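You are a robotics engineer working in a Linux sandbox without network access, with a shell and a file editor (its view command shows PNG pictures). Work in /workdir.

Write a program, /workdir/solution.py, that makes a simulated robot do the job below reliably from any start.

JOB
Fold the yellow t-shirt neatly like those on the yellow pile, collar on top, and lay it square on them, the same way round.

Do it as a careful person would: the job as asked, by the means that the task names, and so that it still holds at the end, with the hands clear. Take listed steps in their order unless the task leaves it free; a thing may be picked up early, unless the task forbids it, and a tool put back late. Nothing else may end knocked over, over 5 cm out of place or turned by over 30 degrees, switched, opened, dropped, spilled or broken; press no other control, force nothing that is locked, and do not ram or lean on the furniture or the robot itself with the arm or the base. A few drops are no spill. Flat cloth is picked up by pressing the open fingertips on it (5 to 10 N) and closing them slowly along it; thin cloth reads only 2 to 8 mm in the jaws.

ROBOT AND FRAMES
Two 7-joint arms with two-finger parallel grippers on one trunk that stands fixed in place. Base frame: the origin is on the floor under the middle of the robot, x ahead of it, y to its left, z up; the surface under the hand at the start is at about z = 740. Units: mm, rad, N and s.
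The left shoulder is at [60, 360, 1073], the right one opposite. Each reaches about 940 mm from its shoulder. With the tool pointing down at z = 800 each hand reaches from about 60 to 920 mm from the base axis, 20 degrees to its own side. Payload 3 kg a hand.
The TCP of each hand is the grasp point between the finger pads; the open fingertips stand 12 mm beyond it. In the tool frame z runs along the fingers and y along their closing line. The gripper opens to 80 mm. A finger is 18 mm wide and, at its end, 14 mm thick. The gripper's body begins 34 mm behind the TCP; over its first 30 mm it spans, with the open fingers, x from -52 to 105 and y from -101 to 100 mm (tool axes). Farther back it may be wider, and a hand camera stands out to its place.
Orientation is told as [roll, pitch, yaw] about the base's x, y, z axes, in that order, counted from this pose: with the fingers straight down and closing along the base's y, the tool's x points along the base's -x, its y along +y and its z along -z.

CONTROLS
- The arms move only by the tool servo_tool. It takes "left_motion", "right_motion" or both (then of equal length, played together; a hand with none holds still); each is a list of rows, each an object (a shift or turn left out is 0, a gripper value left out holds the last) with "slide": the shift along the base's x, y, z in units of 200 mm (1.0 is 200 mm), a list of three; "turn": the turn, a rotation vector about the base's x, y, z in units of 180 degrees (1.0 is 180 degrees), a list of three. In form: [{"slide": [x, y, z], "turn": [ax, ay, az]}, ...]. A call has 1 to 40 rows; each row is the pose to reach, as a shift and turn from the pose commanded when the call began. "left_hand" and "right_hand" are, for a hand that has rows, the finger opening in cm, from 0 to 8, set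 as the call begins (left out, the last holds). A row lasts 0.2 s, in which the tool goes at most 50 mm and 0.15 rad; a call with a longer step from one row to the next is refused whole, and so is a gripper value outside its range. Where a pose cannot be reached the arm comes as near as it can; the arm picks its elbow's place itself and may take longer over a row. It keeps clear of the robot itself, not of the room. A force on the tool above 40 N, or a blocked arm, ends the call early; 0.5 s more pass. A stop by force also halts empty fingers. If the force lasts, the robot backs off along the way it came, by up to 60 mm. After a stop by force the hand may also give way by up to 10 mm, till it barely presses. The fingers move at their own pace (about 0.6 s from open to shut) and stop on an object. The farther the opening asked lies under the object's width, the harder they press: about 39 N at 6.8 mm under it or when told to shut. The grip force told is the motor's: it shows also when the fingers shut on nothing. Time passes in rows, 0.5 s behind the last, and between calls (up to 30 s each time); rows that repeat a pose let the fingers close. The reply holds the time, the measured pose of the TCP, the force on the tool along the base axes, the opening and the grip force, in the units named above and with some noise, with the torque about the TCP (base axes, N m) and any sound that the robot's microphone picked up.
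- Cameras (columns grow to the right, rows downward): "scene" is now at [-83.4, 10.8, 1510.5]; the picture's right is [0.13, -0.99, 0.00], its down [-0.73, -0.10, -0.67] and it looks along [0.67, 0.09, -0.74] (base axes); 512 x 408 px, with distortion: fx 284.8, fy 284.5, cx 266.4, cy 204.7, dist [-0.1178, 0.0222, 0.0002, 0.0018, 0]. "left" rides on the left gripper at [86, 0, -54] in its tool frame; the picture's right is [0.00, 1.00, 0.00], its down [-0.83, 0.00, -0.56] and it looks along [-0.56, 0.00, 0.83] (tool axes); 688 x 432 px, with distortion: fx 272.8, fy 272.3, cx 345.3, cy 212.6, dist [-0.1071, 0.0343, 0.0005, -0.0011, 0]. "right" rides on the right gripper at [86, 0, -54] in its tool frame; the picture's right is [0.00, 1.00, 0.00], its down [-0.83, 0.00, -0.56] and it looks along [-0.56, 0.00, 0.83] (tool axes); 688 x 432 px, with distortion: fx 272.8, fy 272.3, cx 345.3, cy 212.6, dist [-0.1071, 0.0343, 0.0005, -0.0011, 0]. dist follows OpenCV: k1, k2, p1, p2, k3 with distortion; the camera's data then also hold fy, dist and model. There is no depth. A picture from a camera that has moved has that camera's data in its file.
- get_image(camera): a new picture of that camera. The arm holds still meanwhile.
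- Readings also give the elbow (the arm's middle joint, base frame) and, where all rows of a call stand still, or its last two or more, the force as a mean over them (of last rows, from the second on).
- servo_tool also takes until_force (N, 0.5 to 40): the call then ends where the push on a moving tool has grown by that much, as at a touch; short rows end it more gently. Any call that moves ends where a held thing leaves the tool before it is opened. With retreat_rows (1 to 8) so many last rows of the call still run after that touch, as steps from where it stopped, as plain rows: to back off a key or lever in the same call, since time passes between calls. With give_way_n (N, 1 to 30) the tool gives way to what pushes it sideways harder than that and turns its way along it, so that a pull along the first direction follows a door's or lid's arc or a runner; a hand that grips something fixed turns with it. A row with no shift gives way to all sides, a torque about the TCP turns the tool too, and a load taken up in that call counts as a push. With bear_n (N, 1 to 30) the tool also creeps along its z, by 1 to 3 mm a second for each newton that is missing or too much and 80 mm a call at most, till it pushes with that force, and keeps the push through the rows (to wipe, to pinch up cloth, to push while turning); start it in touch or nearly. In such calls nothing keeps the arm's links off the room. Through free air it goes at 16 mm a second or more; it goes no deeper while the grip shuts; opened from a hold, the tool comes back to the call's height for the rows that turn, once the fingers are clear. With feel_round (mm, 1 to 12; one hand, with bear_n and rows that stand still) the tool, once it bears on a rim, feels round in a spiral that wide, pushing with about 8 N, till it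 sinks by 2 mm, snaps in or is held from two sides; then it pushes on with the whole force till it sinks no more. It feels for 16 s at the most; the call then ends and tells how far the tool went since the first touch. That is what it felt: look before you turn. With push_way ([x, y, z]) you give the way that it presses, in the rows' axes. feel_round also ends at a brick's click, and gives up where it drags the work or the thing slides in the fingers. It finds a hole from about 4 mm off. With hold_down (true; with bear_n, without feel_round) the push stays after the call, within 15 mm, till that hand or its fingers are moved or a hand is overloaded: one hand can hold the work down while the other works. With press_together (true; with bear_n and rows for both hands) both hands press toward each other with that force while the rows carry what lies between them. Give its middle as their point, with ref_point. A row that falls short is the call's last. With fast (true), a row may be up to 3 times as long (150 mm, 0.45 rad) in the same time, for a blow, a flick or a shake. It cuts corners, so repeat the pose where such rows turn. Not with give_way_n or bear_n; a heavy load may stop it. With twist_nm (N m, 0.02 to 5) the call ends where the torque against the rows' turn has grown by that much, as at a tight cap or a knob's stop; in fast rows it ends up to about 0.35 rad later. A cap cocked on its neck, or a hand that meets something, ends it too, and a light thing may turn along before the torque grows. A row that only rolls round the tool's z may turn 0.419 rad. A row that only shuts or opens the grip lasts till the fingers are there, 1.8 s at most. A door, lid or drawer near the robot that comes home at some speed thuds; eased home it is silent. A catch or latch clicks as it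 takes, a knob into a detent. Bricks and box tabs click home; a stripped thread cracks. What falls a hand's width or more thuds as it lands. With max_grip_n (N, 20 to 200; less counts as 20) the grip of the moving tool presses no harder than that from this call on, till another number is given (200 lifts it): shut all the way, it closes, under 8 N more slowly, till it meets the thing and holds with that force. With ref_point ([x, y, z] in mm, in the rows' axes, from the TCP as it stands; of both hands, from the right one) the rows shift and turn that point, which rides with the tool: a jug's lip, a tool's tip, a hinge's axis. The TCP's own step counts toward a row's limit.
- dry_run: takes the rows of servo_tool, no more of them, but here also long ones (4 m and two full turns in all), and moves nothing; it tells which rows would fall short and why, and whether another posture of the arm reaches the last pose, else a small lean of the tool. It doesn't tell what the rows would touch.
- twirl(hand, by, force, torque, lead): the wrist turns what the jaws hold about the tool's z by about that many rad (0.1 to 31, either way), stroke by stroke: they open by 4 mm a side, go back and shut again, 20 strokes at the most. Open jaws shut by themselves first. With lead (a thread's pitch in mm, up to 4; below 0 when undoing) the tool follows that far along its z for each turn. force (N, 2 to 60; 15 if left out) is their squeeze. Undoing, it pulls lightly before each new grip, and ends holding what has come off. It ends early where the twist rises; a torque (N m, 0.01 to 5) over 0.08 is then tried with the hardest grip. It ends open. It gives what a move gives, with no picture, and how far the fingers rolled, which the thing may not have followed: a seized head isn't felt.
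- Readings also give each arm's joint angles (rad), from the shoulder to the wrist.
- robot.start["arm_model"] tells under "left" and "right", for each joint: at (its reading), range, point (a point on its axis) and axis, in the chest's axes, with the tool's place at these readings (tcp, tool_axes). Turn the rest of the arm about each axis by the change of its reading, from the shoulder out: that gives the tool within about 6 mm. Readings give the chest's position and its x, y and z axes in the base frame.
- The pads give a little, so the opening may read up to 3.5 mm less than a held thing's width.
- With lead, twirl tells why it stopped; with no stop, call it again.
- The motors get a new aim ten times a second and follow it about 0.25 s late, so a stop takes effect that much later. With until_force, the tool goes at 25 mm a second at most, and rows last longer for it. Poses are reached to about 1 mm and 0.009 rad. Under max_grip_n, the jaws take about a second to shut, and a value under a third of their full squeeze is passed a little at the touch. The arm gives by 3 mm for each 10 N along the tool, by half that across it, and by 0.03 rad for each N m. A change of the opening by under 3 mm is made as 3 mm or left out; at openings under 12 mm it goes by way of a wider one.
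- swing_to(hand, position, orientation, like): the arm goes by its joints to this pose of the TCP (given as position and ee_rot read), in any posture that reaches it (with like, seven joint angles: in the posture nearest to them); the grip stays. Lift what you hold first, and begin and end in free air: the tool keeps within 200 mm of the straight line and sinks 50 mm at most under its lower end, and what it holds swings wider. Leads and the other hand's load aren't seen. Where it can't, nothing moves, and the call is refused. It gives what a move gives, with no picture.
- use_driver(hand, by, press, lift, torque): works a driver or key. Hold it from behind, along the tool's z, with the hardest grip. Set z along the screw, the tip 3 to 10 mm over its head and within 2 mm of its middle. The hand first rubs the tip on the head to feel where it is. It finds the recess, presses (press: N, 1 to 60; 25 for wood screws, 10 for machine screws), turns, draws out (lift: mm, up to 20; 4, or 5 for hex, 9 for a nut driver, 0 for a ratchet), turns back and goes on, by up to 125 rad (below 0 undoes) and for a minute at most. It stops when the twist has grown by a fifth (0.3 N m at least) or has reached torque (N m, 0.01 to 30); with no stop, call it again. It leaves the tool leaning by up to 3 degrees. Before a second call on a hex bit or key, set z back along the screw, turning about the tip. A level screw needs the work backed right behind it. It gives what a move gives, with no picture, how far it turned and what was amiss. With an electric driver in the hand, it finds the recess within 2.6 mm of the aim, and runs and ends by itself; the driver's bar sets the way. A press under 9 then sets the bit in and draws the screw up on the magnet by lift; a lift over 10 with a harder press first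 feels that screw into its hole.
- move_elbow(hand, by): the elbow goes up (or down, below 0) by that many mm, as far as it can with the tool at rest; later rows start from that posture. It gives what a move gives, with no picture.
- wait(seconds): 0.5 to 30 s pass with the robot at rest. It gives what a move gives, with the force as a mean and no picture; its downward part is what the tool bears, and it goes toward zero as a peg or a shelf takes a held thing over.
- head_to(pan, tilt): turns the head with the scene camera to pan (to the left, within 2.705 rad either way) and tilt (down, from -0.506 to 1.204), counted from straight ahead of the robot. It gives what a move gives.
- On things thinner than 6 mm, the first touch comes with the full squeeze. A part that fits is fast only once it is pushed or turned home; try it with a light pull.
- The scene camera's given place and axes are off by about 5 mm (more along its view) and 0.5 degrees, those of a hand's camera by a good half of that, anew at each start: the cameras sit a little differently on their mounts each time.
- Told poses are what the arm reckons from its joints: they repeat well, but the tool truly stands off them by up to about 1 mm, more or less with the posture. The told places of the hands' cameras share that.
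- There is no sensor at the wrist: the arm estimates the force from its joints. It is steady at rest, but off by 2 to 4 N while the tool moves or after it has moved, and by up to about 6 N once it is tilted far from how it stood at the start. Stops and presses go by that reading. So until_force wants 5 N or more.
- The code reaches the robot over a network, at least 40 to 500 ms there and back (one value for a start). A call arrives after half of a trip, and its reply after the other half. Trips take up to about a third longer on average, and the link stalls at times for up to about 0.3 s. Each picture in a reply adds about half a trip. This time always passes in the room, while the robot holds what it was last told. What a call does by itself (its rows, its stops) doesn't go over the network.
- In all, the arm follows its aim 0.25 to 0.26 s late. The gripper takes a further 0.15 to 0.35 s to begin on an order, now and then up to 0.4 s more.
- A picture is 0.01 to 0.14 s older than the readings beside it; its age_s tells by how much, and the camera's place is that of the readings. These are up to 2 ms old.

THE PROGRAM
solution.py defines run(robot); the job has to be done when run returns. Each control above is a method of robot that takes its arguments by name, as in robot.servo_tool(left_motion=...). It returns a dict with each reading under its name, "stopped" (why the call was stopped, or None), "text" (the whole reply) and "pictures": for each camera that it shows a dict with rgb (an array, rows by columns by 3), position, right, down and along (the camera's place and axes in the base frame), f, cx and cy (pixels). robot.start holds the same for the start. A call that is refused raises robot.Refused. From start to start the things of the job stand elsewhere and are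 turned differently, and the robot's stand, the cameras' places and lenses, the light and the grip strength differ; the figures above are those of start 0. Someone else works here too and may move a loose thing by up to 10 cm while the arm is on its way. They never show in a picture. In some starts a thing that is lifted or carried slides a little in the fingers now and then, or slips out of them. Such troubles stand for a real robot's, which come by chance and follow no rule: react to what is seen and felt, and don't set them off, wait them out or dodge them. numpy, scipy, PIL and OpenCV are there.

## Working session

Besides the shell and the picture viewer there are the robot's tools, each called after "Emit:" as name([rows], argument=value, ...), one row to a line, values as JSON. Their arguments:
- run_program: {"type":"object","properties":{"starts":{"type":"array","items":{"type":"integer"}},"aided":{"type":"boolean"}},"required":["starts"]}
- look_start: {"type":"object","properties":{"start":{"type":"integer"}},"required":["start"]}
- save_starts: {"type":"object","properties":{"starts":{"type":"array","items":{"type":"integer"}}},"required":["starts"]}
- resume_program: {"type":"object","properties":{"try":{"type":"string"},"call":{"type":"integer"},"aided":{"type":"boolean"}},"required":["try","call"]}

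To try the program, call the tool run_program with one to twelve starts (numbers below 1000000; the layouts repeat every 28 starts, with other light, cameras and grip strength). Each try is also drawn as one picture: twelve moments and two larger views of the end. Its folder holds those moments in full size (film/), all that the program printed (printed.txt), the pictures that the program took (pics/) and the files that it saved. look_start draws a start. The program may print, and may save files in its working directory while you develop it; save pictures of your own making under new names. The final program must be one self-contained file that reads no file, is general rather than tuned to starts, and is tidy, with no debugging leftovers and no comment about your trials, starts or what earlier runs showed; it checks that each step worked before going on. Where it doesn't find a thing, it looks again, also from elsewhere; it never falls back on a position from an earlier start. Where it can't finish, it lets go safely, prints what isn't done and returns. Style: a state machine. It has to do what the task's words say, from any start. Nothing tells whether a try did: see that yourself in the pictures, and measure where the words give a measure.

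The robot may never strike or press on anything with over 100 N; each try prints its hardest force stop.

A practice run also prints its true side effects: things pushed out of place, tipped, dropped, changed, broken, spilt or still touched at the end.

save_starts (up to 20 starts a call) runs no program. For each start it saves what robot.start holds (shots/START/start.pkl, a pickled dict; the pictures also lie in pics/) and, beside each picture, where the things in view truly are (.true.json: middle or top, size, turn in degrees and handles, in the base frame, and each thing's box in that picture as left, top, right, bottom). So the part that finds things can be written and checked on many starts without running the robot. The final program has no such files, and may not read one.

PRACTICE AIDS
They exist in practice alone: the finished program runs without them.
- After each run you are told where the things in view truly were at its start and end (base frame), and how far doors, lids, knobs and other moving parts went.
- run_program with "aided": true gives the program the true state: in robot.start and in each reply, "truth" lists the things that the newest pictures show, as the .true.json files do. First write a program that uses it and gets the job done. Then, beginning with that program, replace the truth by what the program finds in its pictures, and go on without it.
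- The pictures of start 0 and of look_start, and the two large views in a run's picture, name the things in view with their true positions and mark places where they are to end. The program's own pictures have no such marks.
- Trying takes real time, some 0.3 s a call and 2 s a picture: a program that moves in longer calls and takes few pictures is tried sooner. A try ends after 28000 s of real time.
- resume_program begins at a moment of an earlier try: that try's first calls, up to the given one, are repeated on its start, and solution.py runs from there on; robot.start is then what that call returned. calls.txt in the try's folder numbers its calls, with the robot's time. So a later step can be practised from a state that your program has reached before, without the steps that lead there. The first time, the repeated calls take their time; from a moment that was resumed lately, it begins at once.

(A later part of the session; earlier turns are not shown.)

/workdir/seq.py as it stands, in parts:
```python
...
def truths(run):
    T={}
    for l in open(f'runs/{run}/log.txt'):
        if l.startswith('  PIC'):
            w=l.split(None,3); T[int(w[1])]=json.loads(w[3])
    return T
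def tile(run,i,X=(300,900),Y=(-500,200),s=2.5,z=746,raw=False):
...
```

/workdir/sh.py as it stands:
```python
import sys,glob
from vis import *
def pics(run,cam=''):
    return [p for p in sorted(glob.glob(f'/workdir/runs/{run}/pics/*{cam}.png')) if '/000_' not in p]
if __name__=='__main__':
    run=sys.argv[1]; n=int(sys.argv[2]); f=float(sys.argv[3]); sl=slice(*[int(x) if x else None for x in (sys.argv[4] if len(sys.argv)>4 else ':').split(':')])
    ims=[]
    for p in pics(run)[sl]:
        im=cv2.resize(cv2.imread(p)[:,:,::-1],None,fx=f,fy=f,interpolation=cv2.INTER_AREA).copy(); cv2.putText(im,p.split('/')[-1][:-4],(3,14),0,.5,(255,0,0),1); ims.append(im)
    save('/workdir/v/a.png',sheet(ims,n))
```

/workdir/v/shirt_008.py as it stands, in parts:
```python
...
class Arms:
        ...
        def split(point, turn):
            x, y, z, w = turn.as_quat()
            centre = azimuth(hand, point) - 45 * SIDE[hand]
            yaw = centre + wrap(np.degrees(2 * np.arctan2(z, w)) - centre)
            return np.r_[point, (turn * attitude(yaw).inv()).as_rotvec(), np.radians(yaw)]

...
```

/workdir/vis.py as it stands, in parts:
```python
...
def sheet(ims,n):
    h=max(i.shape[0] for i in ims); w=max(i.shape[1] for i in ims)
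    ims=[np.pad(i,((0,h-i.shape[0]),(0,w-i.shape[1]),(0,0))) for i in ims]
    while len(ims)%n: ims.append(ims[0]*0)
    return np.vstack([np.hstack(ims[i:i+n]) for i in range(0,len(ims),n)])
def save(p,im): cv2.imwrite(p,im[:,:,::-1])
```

View /workdir/v/a.png

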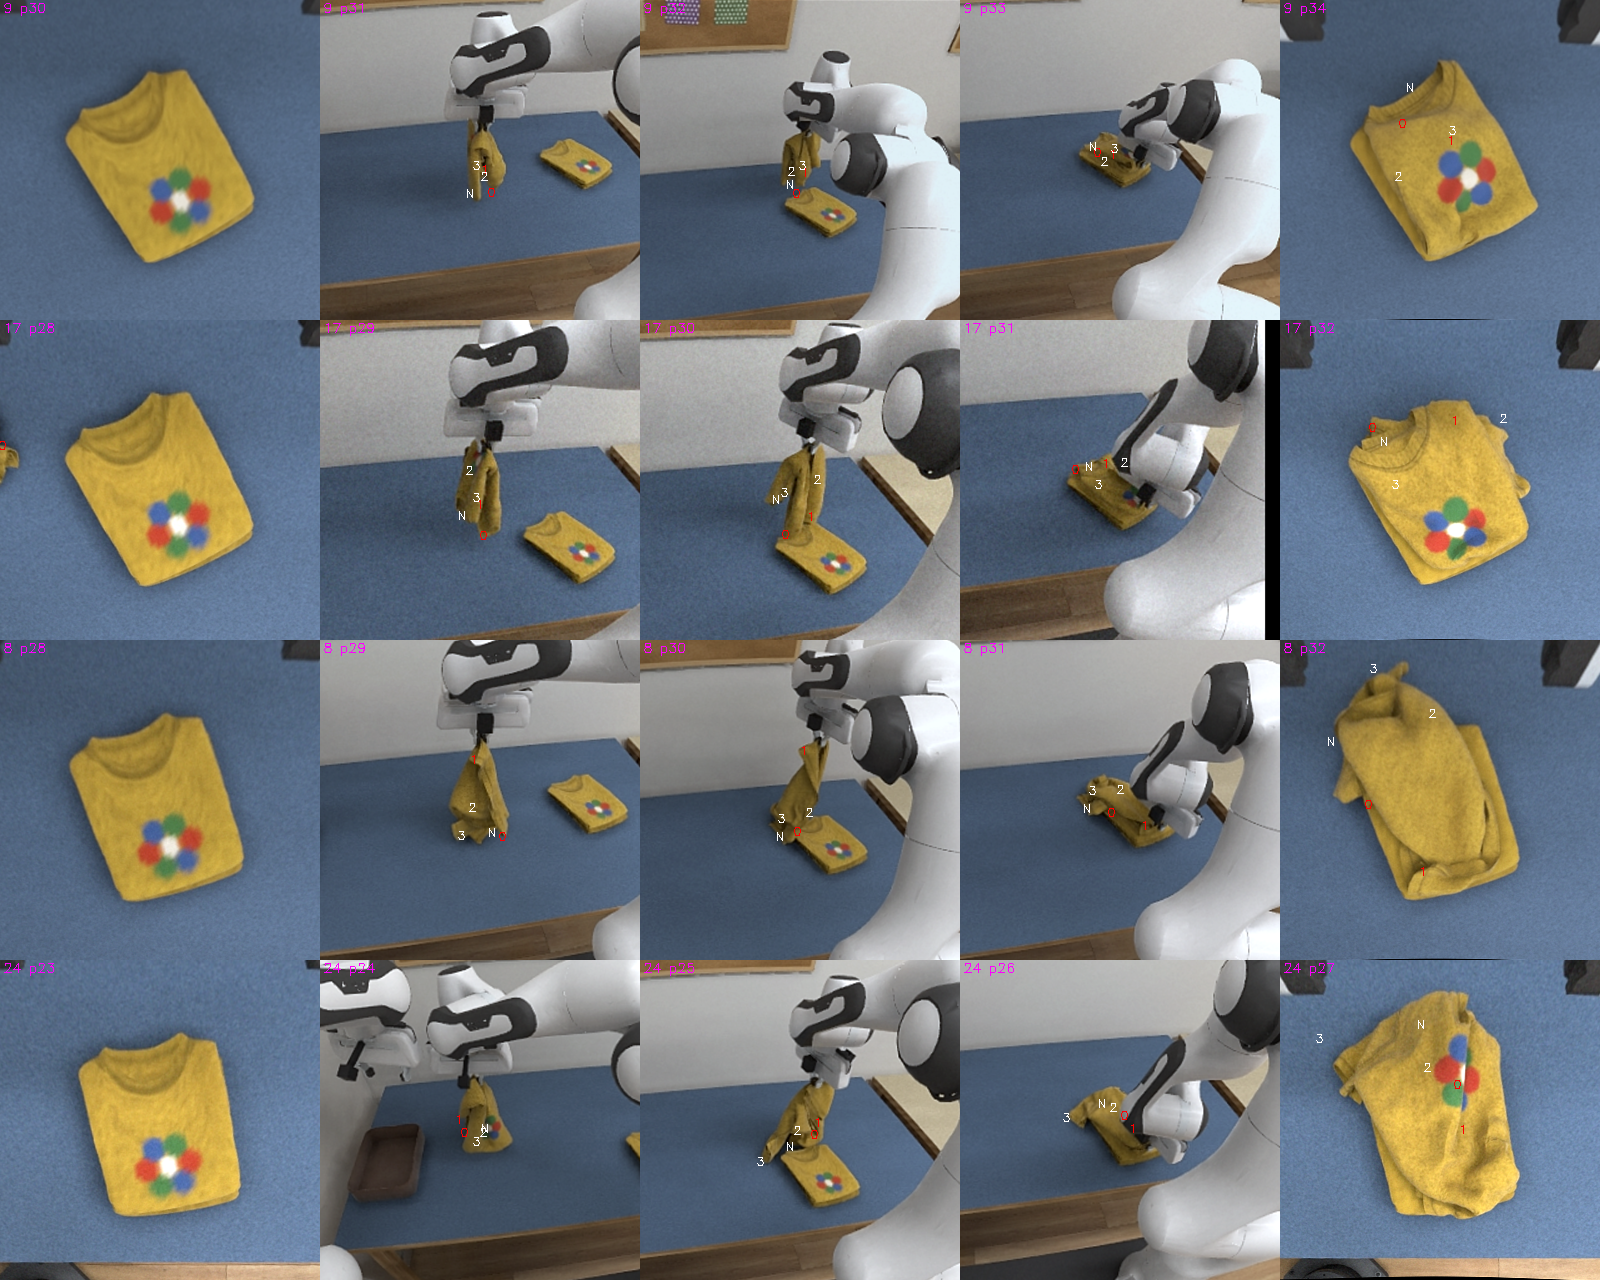

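```bash
cd /workdir && python - <<'E'
from seq import *
ims=[]
for st,r in (('18',[8,9,10,11,12,13,15]),('1',[14,15,16,17,35,36,37]),('19',[17,18,19,20,21,22,23]),('22',[6,16,17,18,19,20,21])):
    for i in r:
        raw = st=='18' or (st=='22' and i in(20,21))
        ims.append(tile('011_start'+st,i,X=(250,850),Y=(-400,200),raw=raw))
save('v/a.png',sheet(ims,7))
E
sed -n 60,100p runs/011_start18/log.txt | cut -c1-200 | grep -v PIC | head -24; grep -A12 "STATE pick_up" runs/011_start19/log.txt | grep -v PIC | cut -c1-170 | sed -n 12,24p; grep -B3 STOP runs/011_start22/log.txt | grep -v PIC| cut -c1-250
```

```text
[38] t=66.2 real=995 get_image camera=scene L(527,42,1039) g80.0 F(-2,-2,-1) R(590,-190,1450) g2.7 F(2,0,2) E (134,328,1389) (110,-378,1395) Q -0.07,-0.01,0.47,2.42,1.92,0.94,-2.44 0.73,-0.14,-0.60,1.
[39] t=70.7 real=1043   L(442,-308,978) g80.0 F(-2,-2,-2) R(590,-190,1450) g2.7 F(1,1,-0) E (255,194,1275) (110,-378,1395) Q 0.52,0.68,0.60,1.64,2.62,0.35,-3.08 0.73,-0.13,-0.60,1.47,0.72,1.44,-1.16
[40] t=73.0 real=1074  left_hand=0.0 L(441,-309,977) g0.0 F(-1,-2,-2) R(590,-190,1450) g2.7 F(2,1,-0) E (255,193,1275) (110,-378,1395) Q 0.53,0.68,0.60,1.64,2.62,0.35,-3.08 0.73,-0.13,-0.60,1.47,0.72,
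[41] t=74.6 real=1097 move_elbow hand=left by=18.95035498996029 L(441,-309,977) g0.0 F(-1,-2,-2) R(590,-190,1450) g2.7 F(2,2,1) E (214,170,1289) (110,-378,1395) Q 0.80,0.60,0.28,1.68,2.58,0.43,-2.85 0
[42] t=77.6 real=1134  left_hand=8.0 L(391,-118,1030) g79.8 F(0,-2,-3) R(590,-190,1450) g2.7 F(1,1,1) E (110,296,1389) (110,-378,1395) Q 0.64,-0.00,0.26,2.41,2.48,0.66,-2.70 0.73,-0.13,-0.60,1.47,0.72
# STATE shake_out
[43] t=80.1 real=1164  left_hand=8.0 L(530,90,1170) g79.8 F(-2,-2,-3) R(590,-190,1450) g2.7 F(2,-0,1) E (56,367,1399) (109,-379,1395) Q 0.37,-0.27,-0.06,2.40,1.63,0.94,-2.08 0.73,-0.14,-0.60,1.48,0.73
[44] t=80.1 real=1169 get_image camera=scene L(530,90,1170) g79.8 F(-2,-2,-3) R(590,-190,1450) g2.7 F(2,-0,1) E (56,367,1399) (109,-379,1395) Q 0.37,-0.27,-0.06,2.40,1.63,0.94,-2.08 0.73,-0.14,-0.60,1
[45] t=81.9 real=1187  left_hand=8.0 L(528,43,1040) g79.8 F(-3,-2,-2) R(590,-190,1450) g2.7 F(2,-0,0) E (134,329,1390) (109,-379,1395) Q 0.41,-0.01,-0.01,2.42,1.92,0.95,-2.44 0.73,-0.14,-0.60,1.48,0.7
[46] t=81.9 real=1193 get_image camera=left L(528,43,1040) g79.8 F(-3,-2,-2) R(590,-190,1450) g2.7 F(2,-0,0) E (134,329,1390) (109,-379,1395) Q 0.41,-0.01,-0.01,2.42,1.92,0.95,-2.44 0.73,-0.14,-0.60,1
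[47] t=81.9 real=1203 get_image camera=scene L(528,43,1040) g79.8 F(-3,-2,-2) R(590,-190,1450) g2.7 F(2,-0,0) E (134,329,1390) (109,-379,1395) Q 0.41,-0.01,-0.01,2.42,1.92,0.95,-2.44 0.73,-0.14,-0.60,
[48] t=85.8 real=1241   L(441,-309,976) g79.8 F(-2,-1,-1) R(590,-190,1450) g2.7 F(1,2,1) E (205,164,1291) (109,-379,1395) Q 0.87,0.59,0.20,1.69,2.58,0.46,-2.80 0.73,-0.14,-0.60,1.48,0.73,1.43,-1.16
[49] t=87.8 real=1263  left_hand=0.0 L(441,-309,977) g0.0 F(-1,-1,-2) R(590,-190,1450) g2.7 F(1,2,1) E (205,165,1291) (109,-379,1395) Q 0.87,0.59,0.19,1.69,2.58,0.47,-2.81 0.73,-0.14,-0.60,1.48,0.73,1
[50] t=88.9 real=1280 move_elbow hand=left by=3.0517123165238615 L(441,-309,977) g0.0 F(-1,-1,-2) R(590,-190,1450) g2.7 F(1,2,0) E (205,165,1291) (109,-379,1395) Q 0.87,0.59,0.19,1.69,2.58,0.47,-2.81 
[51] t=91.9 real=1313  left_hand=8.0 L(391,-118,1029) g80.0 F(-2,-3,-2) R(590,-191,1450) g2.7 F(1,-1,0) E (111,296,1389) (109,-379,1395) Q 0.73,-0.00,0.17,2.41,2.48,0.67,-2.70 0.73,-0.14,-0.60,1.48,0.
# STATE shake_out
[52] t=94.3 real=1335  left_hand=8.0 L(530,91,1171) g80.0 F(-2,-1,-2) R(590,-189,1451) g2.7 F(2,-2,2) E (58,374,1399) (108,-379,1395) Q 0.45,-0.28,-0.14,2.40,1.61,0.93,-2.08 0.73,-0.14,-0.60,1.47,0.72
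[53] t=94.3 real=1340 get_image camera=scene L(530,91,1171) g80.0 F(-2,-1,-2) R(590,-189,1451) g2.7 F(2,-2,2) E (58,374,1399) (108,-379,1395) Q 0.45,-0.28,-0.14,2.40,1.61,0.93,-2.08 0.73,-0.14,-0.60,1
[54] t=96.3 real=1354  left_hand=8.0 L(527,44,1040) g80.0 F(-1,-2,-0) R(589,-189,1451) g2.7 F(1,-0,1) E (133,329,1390) (108,-379,1395) Q 0.49,-0.01,-0.09,2.42,1.91,0.94,-2.44 0.73,-0.14,-0.60,1.47,0.7
[55] t=96.3 real=1359 get_image camera=left L(527,44,1040) g80.0 F(-1,-2,-0) R(589,-189,1451) g2.7 F(1,-0,1) E (133,329,1390) (108,-379,1395) Q 0.49,-0.01,-0.09,2.42,1.91,0.94,-2.44 0.73,-0.14,-0.60,1
[56] t=96.3 real=1364 get_image camera=scene L(527,44,1040) g80.0 F(-1,-2,-0) R(589,-189,1451) g2.7 F(1,-0,1) E (133,329,1390) (108,-379,1395) Q 0.49,-0.01,-0.09,2.42,1.91,0.94,-2.44 0.73,-0.14,-0.60,
[57] t=100.1 real=1387   L(440,-299,976) g80.0 F(-2,-2,-1) R(589,-189,1451) g2.7 F(2,1,2) E (201,169,1297) (108,-379,1395) Q 0.88,0.56,0.17,1.73,2.57,0.48,-2.79 0.73,-0.14,-0.60,1.47,0.72,1.43,-1.16
[58] t=101.9 real=1400  left_hand=0.0 L(440,-299,976) g0.0 F(-2,-2,-2) R(590,-190,1451) g2.7 F(2,0,2) E (201,169,1297) (108,-379,1395) Q 0.88,0.56,0.17,1.73,2.57,0.48,-2.79 0.73,-0.14,-0.60,1.47,0.72,
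[59] t=105.0 real=1418  left_hand=8.0 L(390,-108,1029) g80.0 F(-0,-3,-2) R(590,-190,1450) g2.7 F(-0,0,0) E (106,301,1391) (108,-379,1395) Q 0.74,-0.02,0.14,2.44,2.46,0.68,-2.69 0.73,-0.14,-0.60,1.47,0
--
# STATE pick_up
# pinch right [ 540. -182.] cost 2 yaw 45 pitch -2 end 45
[84] t=152.1 real=2185  right_hand=6.0 L(519,261,1130) g79.7 F(-0,-2,0) R(540,-182,772) g59.9 F(0,0,3) E (46,325,1397) (283,-334,1311) Q -0.21,-0.30,0.39,2.22,0.12,1.20,-
[85] t=153.5 real=2198  bear_n=8 L(520,261,1130) g79.7 F(-0,-2,-0) R(540,-182,767) g59.9 F(-0,-1,4) E (46,325,1397) (285,-333,1308) Q -0.21,-0.30,0.39,2.22,0.12,1.20,-0.2
[86] t=159.1 real=2261  bear_n=8 right_hand=0.0 L(519,261,1130) g79.7 F(-1,-2,-1) R(540,-181,757) g0.0 F(0,1,7) E (46,325,1397) (292,-330,1301) Q -0.21,-0.30,0.39,2.22,0.
# SETBACK a pinch caught nothing
# STATE recover
[87] t=160.0 real=2270   L(519,260,1142) g79.7 F(0,-0,-0) R(540,-181,768) g0.0 F(2,-0,4) E (45,325,1397) (285,-332,1308) Q -0.21,-0.30,0.38,2.19,0.12,1.23,-0.23 0.02,0.52
[88] t=162.9 real=2286  left_hand=6.0 right_hand=6.0 L(520,261,1142) g59.6 F(-4,0,-0) R(540,-181,1000) g59.6 F(0,2,4) E (1,316,1391) (99,-325,1395) Q -0.21,-0.45,0.38,2.3
[89] t=165.2 real=2289  right_hand=8.0 left_hand=8.0 L(520,260,1130) g79.7 F(-1,-0,-0) R(531,-51,1192) g79.7 F(0,-0,4) E (48,323,1397) (168,-315,1378) Q -0.24,-0.30,0.41,
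[90] t=165.2 real=2290 get_image camera=right L(520,260,1130) g79.7 F(-1,-0,-0) R(531,-51,1192) g79.7 F(0,-0,4) E (48,323,1397) (168,-315,1378) Q -0.24,-0.30,0.41,2.21,0.
# STATE pick_up
[29] t=56.9 real=931   L(509,272,784) g4.9 F(-0,-1,-3) R(590,-189,1450) g3.6 F(0,-0,2) E (206,190,1310) (107,-360,1396) Q -2.01,-0.56,2.35,2.44,0.95,0.48,-0.48 0.14,-0.11,-0.09,1.47,0.81,1.47,-1.20
[30] t=59.9 real=971  left_hand=5.6 L(509,272,894) g55.6 F(-2,-1,-2) R(590,-189,1450) g3.6 F(0,-0,2) E (137,250,1371) (107,-360,1396) Q -1.54,-0.29,1.78,2.52,0.50,0.62,-0.16 0.14,-0.11,-0.09,1.47,0.81,1.47,-1.20
[31] t=65.3 real=1039 swing_to hand=left position=[508.6, 272.2, 893.7] orientation=[0.0, 0.001, 0.002] like=[0.8044649164509678, 0.052077576331566316, -0.5354220497184183, 2.519, 0.499, 0.623, -0.161] L(509,273,894) g55.6 F(0,-2,-3) R(590,-190,1450)
[32] t=67.0 real=1066  left_hand=8.0 L(485,287,996) g79.7 F(-1,-1,-2) R(590,-189,1450) g3.6 F(0,-0,2) E (90,434,1390) (106,-360,1396) Q 1.04,-0.32,-0.86,2.49,-0.28,0.96,0.39 0.15,-0.11,-0.09,1.47,0.81,1.47,-1.20 STOP stopped in row 4 (left hand): the
--
[86] t=182.6 real=2529  bear_n=8 L(418,124,756) g37.4 F(-2,3,12) R(690,-22,755) g38.4 F(1,-2,7) E (290,369,1305) (361,-279,1170) Q -0.26,0.56,0.67,2.48,-1.87,0.42,2.08 0.15,1.03,0.43,1.40,-0.47,0.84,-1.86
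[87] t=188.5 real=2594  bear_n=8 left_hand=0.0 right_hand=0.0 L(418,124,756) g2.9 F(-1,0,9) R(690,-21,754) g4.1 F(0,-0,7) E (290,371,1304) (361,-278,1170) Q -0.28,0.57,0.69,2.48,-1.87,0.43,2.06 0.15,1.03,0.43,1.40,-0.47,0.84,-1.86
[88] t=189.7 real=2607 move_elbow hand=left by=31.307557692649652 L(418,124,756) g2.9 F(-2,-0,10) R(690,-21,754) g4.1 F(0,-0,7) E (290,371,1304) (361,-278,1170) Q -0.28,0.57,0.69,2.48,-1.87,0.43,2.06 0.15,1.03,0.43,1.40,-0.47,0.84,-1.86
[89] t=191.8 real=2632   L(469,152,910) g2.9 F(-1,-0,-2) R(655,-84,912) g4.1 F(-2,-2,3) E (182,442,1365) (276,-325,1315) Q -1.19,0.39,1.55,2.59,-0.84,0.51,0.58 -0.01,0.50,0.46,1.92,-0.35,0.62,-1.51 STOP stopped in row 6 (left hand): the arm was block
--
[91] t=197.5 real=2687 swing_to hand=left position=[469.4, 152.6, 911.5] orientation=[0.012, -0.175, -0.495] like=[-0.8798751555328259, -0.19350841426925358, 1.218159559106975, 2.597, -0.777, 0.49, 0.529] L(469,153,912) g60.3 F(-1,0,-4) R(656,-81,911
[92] t=198.7 real=2699   L(469,152,923) g60.3 F(1,0,-3) R(655,-81,923) g4.1 F(-0,-0,1) E (170,441,1370) (271,-325,1319) Q -1.28,0.38,1.67,2.59,-0.77,0.53,0.53 -0.02,0.48,0.48,1.92,-0.34,0.65,-1.52
[93] t=199.8 real=2708 swing_to hand=left position=[469.2, 152.2, 923.2] orientation=[0.012, -0.175, -0.494] like=[-0.726659057818619, -0.20376383721707958, 1.065383280784765, 2.594, -0.771, 0.531, 0.525] L(469,152,924) g60.3 F(1,0,-3) R(655,-81,923)
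[94] t=201.6 real=2722  left_hand=6.0 L(468,152,926) g60.3 F(-0,-0,-3) R(654,-81,927) g4.1 F(-1,1,1) E (168,442,1370) (270,-326,1321) Q -1.30,0.38,1.68,2.59,-0.77,0.54,0.53 -0.02,0.47,0.48,1.93,-0.34,0.64,-1.53 STOP stopped in row 5 (left hand): the 
# SETBACK a move was stopped: stopped in row 5 (left hand): the arm was blocked (forearm on something outside); the commanded pose is now the measured one
# STATE recover
[95] t=202.7 real=2731 swing_to hand=left position=[467.9, 151.5, 925.6] orientation=[0.015, -0.176, -0.497] like=[-0.684164856559736, -0.20515577048035105, 1.024076068813672, 2.594, -0.773, 0.539, 0.527] L(468,151,925) g60.3 F(0,1,-2) R(655,-82,924)
[96] t=204.7 real=2749   L(466,149,930) g60.3 F(-2,-2,-2) R(654,-80,930) g4.1 F(-0,0,0) E (161,434,1375) (268,-326,1323) Q -1.33,0.35,1.74,2.60,-0.73,0.53,0.49 -0.02,0.47,0.49,1.93,-0.33,0.65,-1.53 STOP stopped in row 1 (left hand): the arm was block
```

View /workdir/v/a.png

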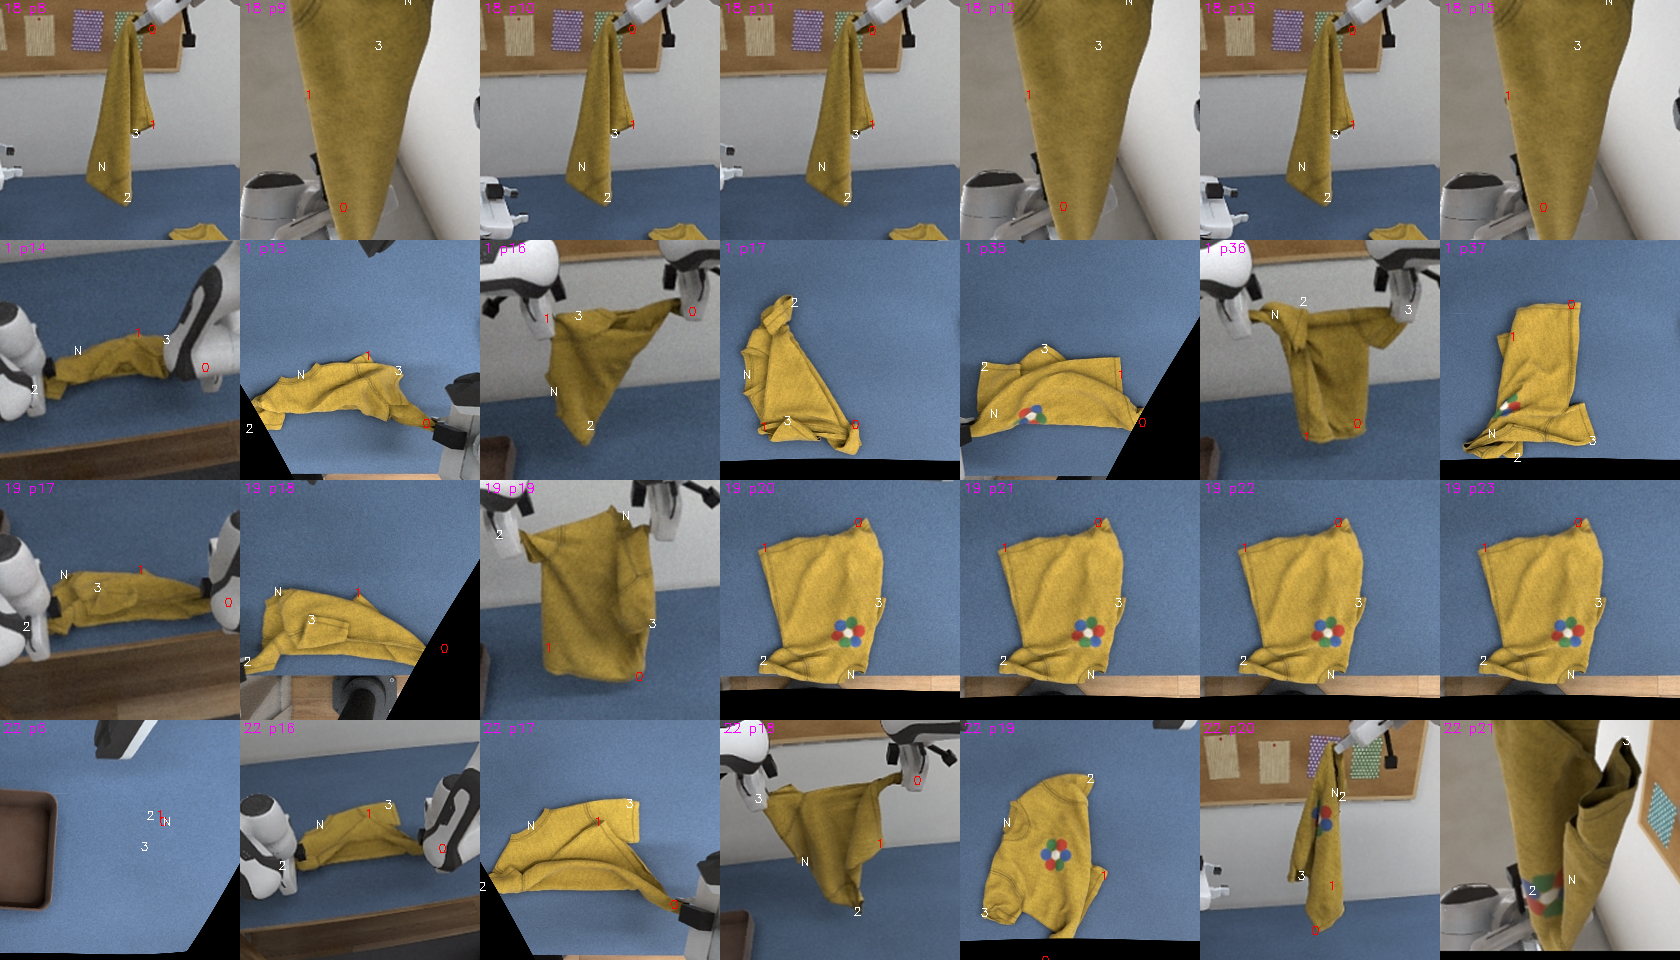

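```bash
cd /workdir && cat > elb.py <<'E'
import re,sys,glob
run=sys.argv[1]
for d in sorted(glob.glob(f'runs/{run}_start*'),key=lambda s:int(s.split('start')[1])):
    out=[];state='';sw=0;me=0;left=''
    for l in open(d+'/log.txt'):
        if l.startswith('# STATE'): state=l.split()[2]
        if l.startswith('# near'): left=l.split()[2]+'/'+l.split()[4]
        m=re.match(r'\[(\d+)\].* L\(([^)]*)\).* E \(([^)]*)\) \S+ Q (\S+)',l)
        if m:
            sw+='swing_to' in l; me+='move_elbow' in l
            y=float(m[3].split(',')[1])
            if y>392 and 'get_image' not in l: out.append(f'{m[1]}:{state[:6]} L({m[2]}) y{y:.0f} q{m[4][:17]}')
    print(d.split('start')[1],left,'swings',sw,'moves',me,'\n   '+'\n   '.join(out[:7]))
E
python elb.py 011; for s in 8 9 17 24 15; do echo S$s; grep -A40 "STATE fold_in_half" runs/011_start$s/log.txt | grep bear_n | sed 's/L(.*R(/R(/; s/ E .*//' | cut -c1-120; done
```

```text
0 414.0/514.0 swings 18 moves 15 
   33:shake_ L(530,90,1170) y400 q0.77,-0.30,-0.43,
1 262.0/564.0 swings 1 moves 18 
   78:shake_ L(530,90,1170) y410 q0.88,-0.32,-0.52,
   80:shake_ L(530,90,1170) y410 q0.88,-0.32,-0.52,
   99:shake_ L(530,90,1171) y453 q1.23,-0.42,-0.81,
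   101:shake_ L(530,90,1170) y415 q0.93,-0.33,-0.56,
   116:shake_ L(561,69,1301) y397 q1.03,-0.27,-0.57,
   117:shake_ L(560,69,1301) y397 q1.03,-0.27,-0.57,
   118:shake_ L(560,69,1301) y397 q1.03,-0.27,-0.57,
6 316.0/512.0 swings 16 moves 7 
   32:shake_ L(531,90,1170) y447 q1.19,-0.41,-0.78,
   97:inspec L(520,260,1131) y406 q0.73,-0.31,-0.47,
   120:fold_s L(519,260,1129) y404 q0.72,-0.31,-0.46,
   131:fold_s L(520,260,1130) y406 q0.74,-0.31,-0.48,
   133:fold_i L(520,260,1130) y406 q0.74,-0.31,-0.48,
   134:fold_i L(520,260,1130) y406 q0.74,-0.31,-0.48,
   135:fold_i L(520,260,1130) y406 q0.74,-0.31,-0.48,
8 264.0/570.0 swings 1 moves 10 
   
9 414.0/518.0 swings 15 moves 13 
   32:shake_ L(530,90,1170) y401 q0.79,-0.30,-0.44,
   77:inspec L(520,260,1130) y399 q0.68,-0.30,-0.42,
   137:fold_s L(520,260,1130) y395 q0.64,-0.29,-0.38,
   153:fold_i L(520,260,1130) y395 q0.63,-0.29,-0.38,
   154:fold_i L(520,260,1130) y395 q0.63,-0.29,-0.38,
10 260.0/564.0 swings 1 moves 6 
   7:pick_u L(545,251,809) y408 q-0.47,0.46,0.62,2
   8:pick_u L(545,251,807) y408 q-0.47,0.46,0.62,2
15 358.0/566.0 swings 1 moves 15 
   
17 310.0/514.0 swings 11 moves 13 
   7:pick_u L(601,215,809) y403 q-0.39,0.59,0.62,2
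   8:pick_u L(601,216,808) y403 q-0.39,0.59,0.62,2
   114:fold_s L(520,260,1130) y396 q0.64,-0.30,-0.39,
   151:return L(606,302,784) y403 q-0.32,0.56,0.38,2
   152:return L(605,302,784) y403 q-0.32,0.56,0.38,2
18 360.0/568.0 swings 1 moves 18 
   8:pick_u L(687,247,808) y393 q-0.27,0.72,0.47,1
   9:pick_u L(687,247,809) y393 q-0.27,0.72,0.47,1
   92:shake_ L(530,91,1171) y398 q0.74,-0.30,-0.40,
   100:shake_ L(530,91,1170) y403 q0.81,-0.31,-0.45,
   102:shake_ L(530,90,1170) y403 q0.81,-0.31,-0.45,
   109:shake_ L(530,90,1170) y410 q0.87,-0.32,-0.51,
   111:shake_ L(530,90,1170) y409 q0.87,-0.32,-0.51,
19 362.0/472.0 swings 6 moves 3 
   32:shake_ L(530,90,1170) y403 q0.81,-0.31,-0.46,
22 266.0/470.0 swings 14 moves 8 
   32:make_r L(485,287,996) y434 q1.04,-0.32,-0.86,
   89:take_s L(469,152,910) y442 q-1.19,0.39,1.55,2
   90:recove L(469,153,912) y432 q-1.21,0.35,1.58,2
   91:recove L(469,153,912) y432 q-1.21,0.35,1.58,2
   92:recove L(469,152,923) y441 q-1.28,0.38,1.67,2
   93:recove L(469,152,924) y441 q-1.29,0.38,1.67,2
   94:recove L(468,152,926) y442 q-1.30,0.38,1.68,2
24 314.0/520.0 swings 12 moves 12 
   7:pick_u L(583,245,809) y405 q-0.41,0.52,0.58,2
   8:pick_u L(583,245,808) y405 q-0.41,0.52,0.58,2
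   31:make_r L(536,335,1092) y448 q1.28,-0.33,-1.13,
   99:fold_s L(520,260,1130) y403 q0.71,-0.30,-0.45,
   136:return L(585,310,784) y405 q-0.34,0.52,0.38,2
   137:return L(585,310,784) y406 q-0.34,0.52,0.38,2
   138:return L(585,310,784) y395 q-0.27,0.51,0.33,2
S8
[119] t=275.6 real=3021  bear_n=8 R(598,144,759) g50.2 F(-0,-1,6)
[120] t=277.6 real=3041  bear_n=8 right_hand=0.0 R(598,144,759) g4.4 F(1,-2,8)
[128] t=302.7 real=3170  bear_n=8 R(577,-8,771) g56.0 F(1,-0,2)
[129] t=305.6 real=3209  bear_n=8 right_hand=0.0 R(577,-7,762) g4.2 F(1,-1,7)
S9
[151] t=309.8 real=3574  bear_n=8 R(691,70,760) g49.6 F(-0,-1,4)
[152] t=312.2 real=3600  bear_n=8 right_hand=0.0 R(692,71,759) g7.2 F(-1,-0,8)
[161] t=334.4 real=3752  bear_n=8 R(669,-98,768) g56.0 F(-1,0,3)
[162] t=336.6 real=3776  bear_n=8 right_hand=0.0 R(670,-97,765) g5.8 F(-2,-0,8)
S17
[128] t=275.3 real=3051  bear_n=8 R(631,142,758) g50.0 F(2,-1,6)
[129] t=277.6 real=3083  bear_n=8 right_hand=0.0 R(631,143,758) g9.6 F(2,0,8)
[138] t=301.8 real=3253  bear_n=8 R(604,-106,770) g56.0 F(1,-1,1)
[139] t=307.5 real=3355  bear_n=8 right_hand=0.0 R(604,-105,764) g5.2 F(-0,-1,8)
S24
[113] t=242.4 real=2816  bear_n=8 R(577,-202,758) g49.6 F(-2,0,9)
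[114] t=244.9 real=2843  bear_n=8 right_hand=0.0 R(578,-200,758) g4.1 F(0,1,9)
[123] t=265.2 real=2974  bear_n=8 R(584,-58,765) g55.8 F(1,0,3)
[124] t=267.8 real=3027  bear_n=8 right_hand=0.0 R(584,-58,764) g7.1 F(-0,2,8)
S15
[115] t=252.7 real=2845  bear_n=8 R(703,108,758) g50.2 F(-1,-2,7)
[116] t=254.2 real=2866  bear_n=8 right_hand=0.0 R(704,107,760) g5.0 F(0,-4,8)
[124] t=278.7 real=3005  bear_n=8 R(685,-34,767) g55.4 F(-1,-0,3)
[125] t=281.2 real=3050  bear_n=8 right_hand=0.0 R(685,-34,759) g3.4 F(0,-1,6)
```

```bash
cd /workdir && cat > solution.py <<'E'
import time
def run(robot):
    print('begin', time.strftime('%H:%M:%S'), robot.start['time'], list(robot.start['pictures']))
    robot.wait(seconds=3)
    print('end', time.strftime('%H:%M:%S'))
E
for s in 8 17 15; do grep -n -B3 -m1 "STATE fold_side" runs/011_start$s/log.txt | cut -c1-100; done; sed -n '1,14p' runs/011_start17/calls.txt | cut -c1-120
```

```text
161-[98] t=208.8 real=2608 get_image camera=right L(519,260,1130) g80.0 F(4,-1,1) R(479,-82,1142) g7
162-  PIC 24 right [{"name": "yellow t-shirt", "centre": [559.0, -74.0, 745.0], "corners": [[737.0, 
163-# inspect 1555 up 0 Spread(585,143 a-97.6 ov0.97 top7 hem [-135.   12.] [146.   8.] cuff [-180. 
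164:# STATE fold_side
168-[105] t=211.0 real=2684 get_image camera=right L(520,261,1130) g80.0 F(0,0,-1) R(513,-82,1142) g
169-  PIC 24 right [{"name": "yellow t-shirt", "centre": [596.0, -73.0, 746.0], "corners": [[789.0, 
170-# inspect 1566 up 0 Spread(631,141 a-99.8 ov0.97 top8 hem [-145.   15.] [148.   4.] cuff [-175. 
171:# STATE fold_side
154-[96] t=194.3 real=2492 get_image camera=right L(521,260,1131) g79.9 F(0,-1,-1) R(561,-123,1143) 
155-  PIC 21 right [{"name": "yellow t-shirt", "centre": [659.0, -111.0, 745.0], "corners": [[832.0,
156-# inspect 1556 up 0 Spread(683,101 a-96.4 ov0.96 top0 hem [-140.   12.] [146.  -2.] cuff [-174. 
157:# STATE fold_side
1 1.9 s swing_to
2 4.5 s servo_tool
3 4.7 s get_image
4 7.0 s servo_tool
5 7.1 s get_image
6 7.6 s get_image
7 10.3 s servo_tool
8 13.0 s servo_tool
9 14.4 s move_elbow
10 16.6 s servo_tool
11 18.1 s head_to
12 22.2 s servo_tool
13 22.4 s get_image
14 23.7 s servo_tool
```

Emit:
resume_program(try="011_start17", call=9, aided=true)

```text
start 17: the program ran to its end; ended at 18 s after 1 calls; force stops 0; side effects: painting tee is still touched; picture: runs/012_start17/film.png
truly, at the start (base frame, mm): yellow t-shirt middle [616.0, 210.0, 778.0], its own corners (two of the hem, then the upper outer ends) [[588.0, 186.0, 746.0], [608.0, 242.0, 746.0], [604.0, 302.0, 746.0], [649.0, 160.0, 746.0]], the middle of its top edge [634.0, 251.0, 792.0], 18% lying open; felt basket middle [612.0, 221.0, 770.0], turned -101.0 degrees
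truly, at the end (base frame, mm): yellow t-shirt middle [615.0, 209.0, 776.0], its own corners (two of the hem, then the upper outer ends) [[588.0, 186.0, 746.0], [608.0, 241.0, 746.0], [605.0, 301.0, 753.0], [649.0, 160.0, 746.0]], the middle of its top edge [626.0, 238.0, 784.0], 18% lying open; felt basket middle [612.0, 221.0, 770.0], turned -101.0 degrees; folded yellow t-shirt middle [530.0, -538.0, 771.0], turned -62.0 degrees; folded yellow t-shirt middle [533.0, -549.0, 750.0], turned -65.0 degrees
begin 16:11:15 14.4 []
end 16:11:37
```

Emit:
resume_program(try="011_start8", call=9, aided=true)

```text
start 8: the program ran to its end; ended at 19 s after 1 calls; force stops 0; side effects: painting tee is still touched; picture: runs/013_start8/film.png
truly, at the start (base frame, mm): yellow t-shirt middle [556.0, 245.0, 778.0], its own corners (two of the hem, then the upper outer ends) [[523.0, 230.0, 746.0], [557.0, 278.0, 746.0], [569.0, 337.0, 746.0], [575.0, 188.0, 746.0]], the middle of its top edge [584.0, 279.0, 792.0], 19% lying open; felt basket middle [555.0, 257.0, 770.0], turned -116.0 degrees
truly, at the end (base frame, mm): yellow t-shirt middle [556.0, 243.0, 775.0], its own corners (two of the hem, then the upper outer ends) [[522.0, 229.0, 746.0], [556.0, 276.0, 746.0], [574.0, 333.0, 752.0], [575.0, 187.0, 746.0]], the middle of its top edge [584.0, 280.0, 774.0], 18% lying open; felt basket middle [555.0, 257.0, 770.0], turned -116.0 degrees; folded yellow t-shirt middle [624.0, -561.0, 771.0], turned -72.0 degrees; folded yellow t-shirt middle [626.0, -566.0, 750.0], turned -74.0 degrees
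begin 16:13:01 15.4 []
end 16:13:25
```

```bash
cd /workdir; ls -t runs | head -3; cat runs/01[23]*/printed.txt
```

```text
013_start8
012_start17
011_start1
begin 16:11:15 14.4 []
end 16:11:37
begin 16:13:01 15.4 []
end 16:13:25
```

```bash
cd /workdir && python - <<'E'
from seq import *
ims=[]
for st,r in (('9',[26,27,28,29]),('17',[24,25,26,27]),('24',[19,20,21,22]),('6',[28,29,30,31])):
    run='011_start'+st; T=truths(run); c=[x for x in T[r[0]] if x['name']=='yellow t-shirt'][0]['centre']
    X=(c[0]-210,c[0]+210);Y=(c[1]-240,c[1]+260)
    ims+=[tile(run,i,X,Y,1.2,750) for i in r]
    print(st,[[ (x['top_z']) for x in T[i] if x['name']=='yellow t-shirt'] for i in r+[r[-1]+5]])
save('v/a.png',sheet(ims,4))
E
```

```text
9 [[775.0], [778.0], [783.0], [812.0], [838.0]]
17 [[771.0], [776.0], [777.0], [789.0], [837.0]]
24 [[775.0], [778.0], [792.0], [801.0], [835.0]]
6 [[769.0], [778.0], [791.0], [799.0], [835.0]]
```

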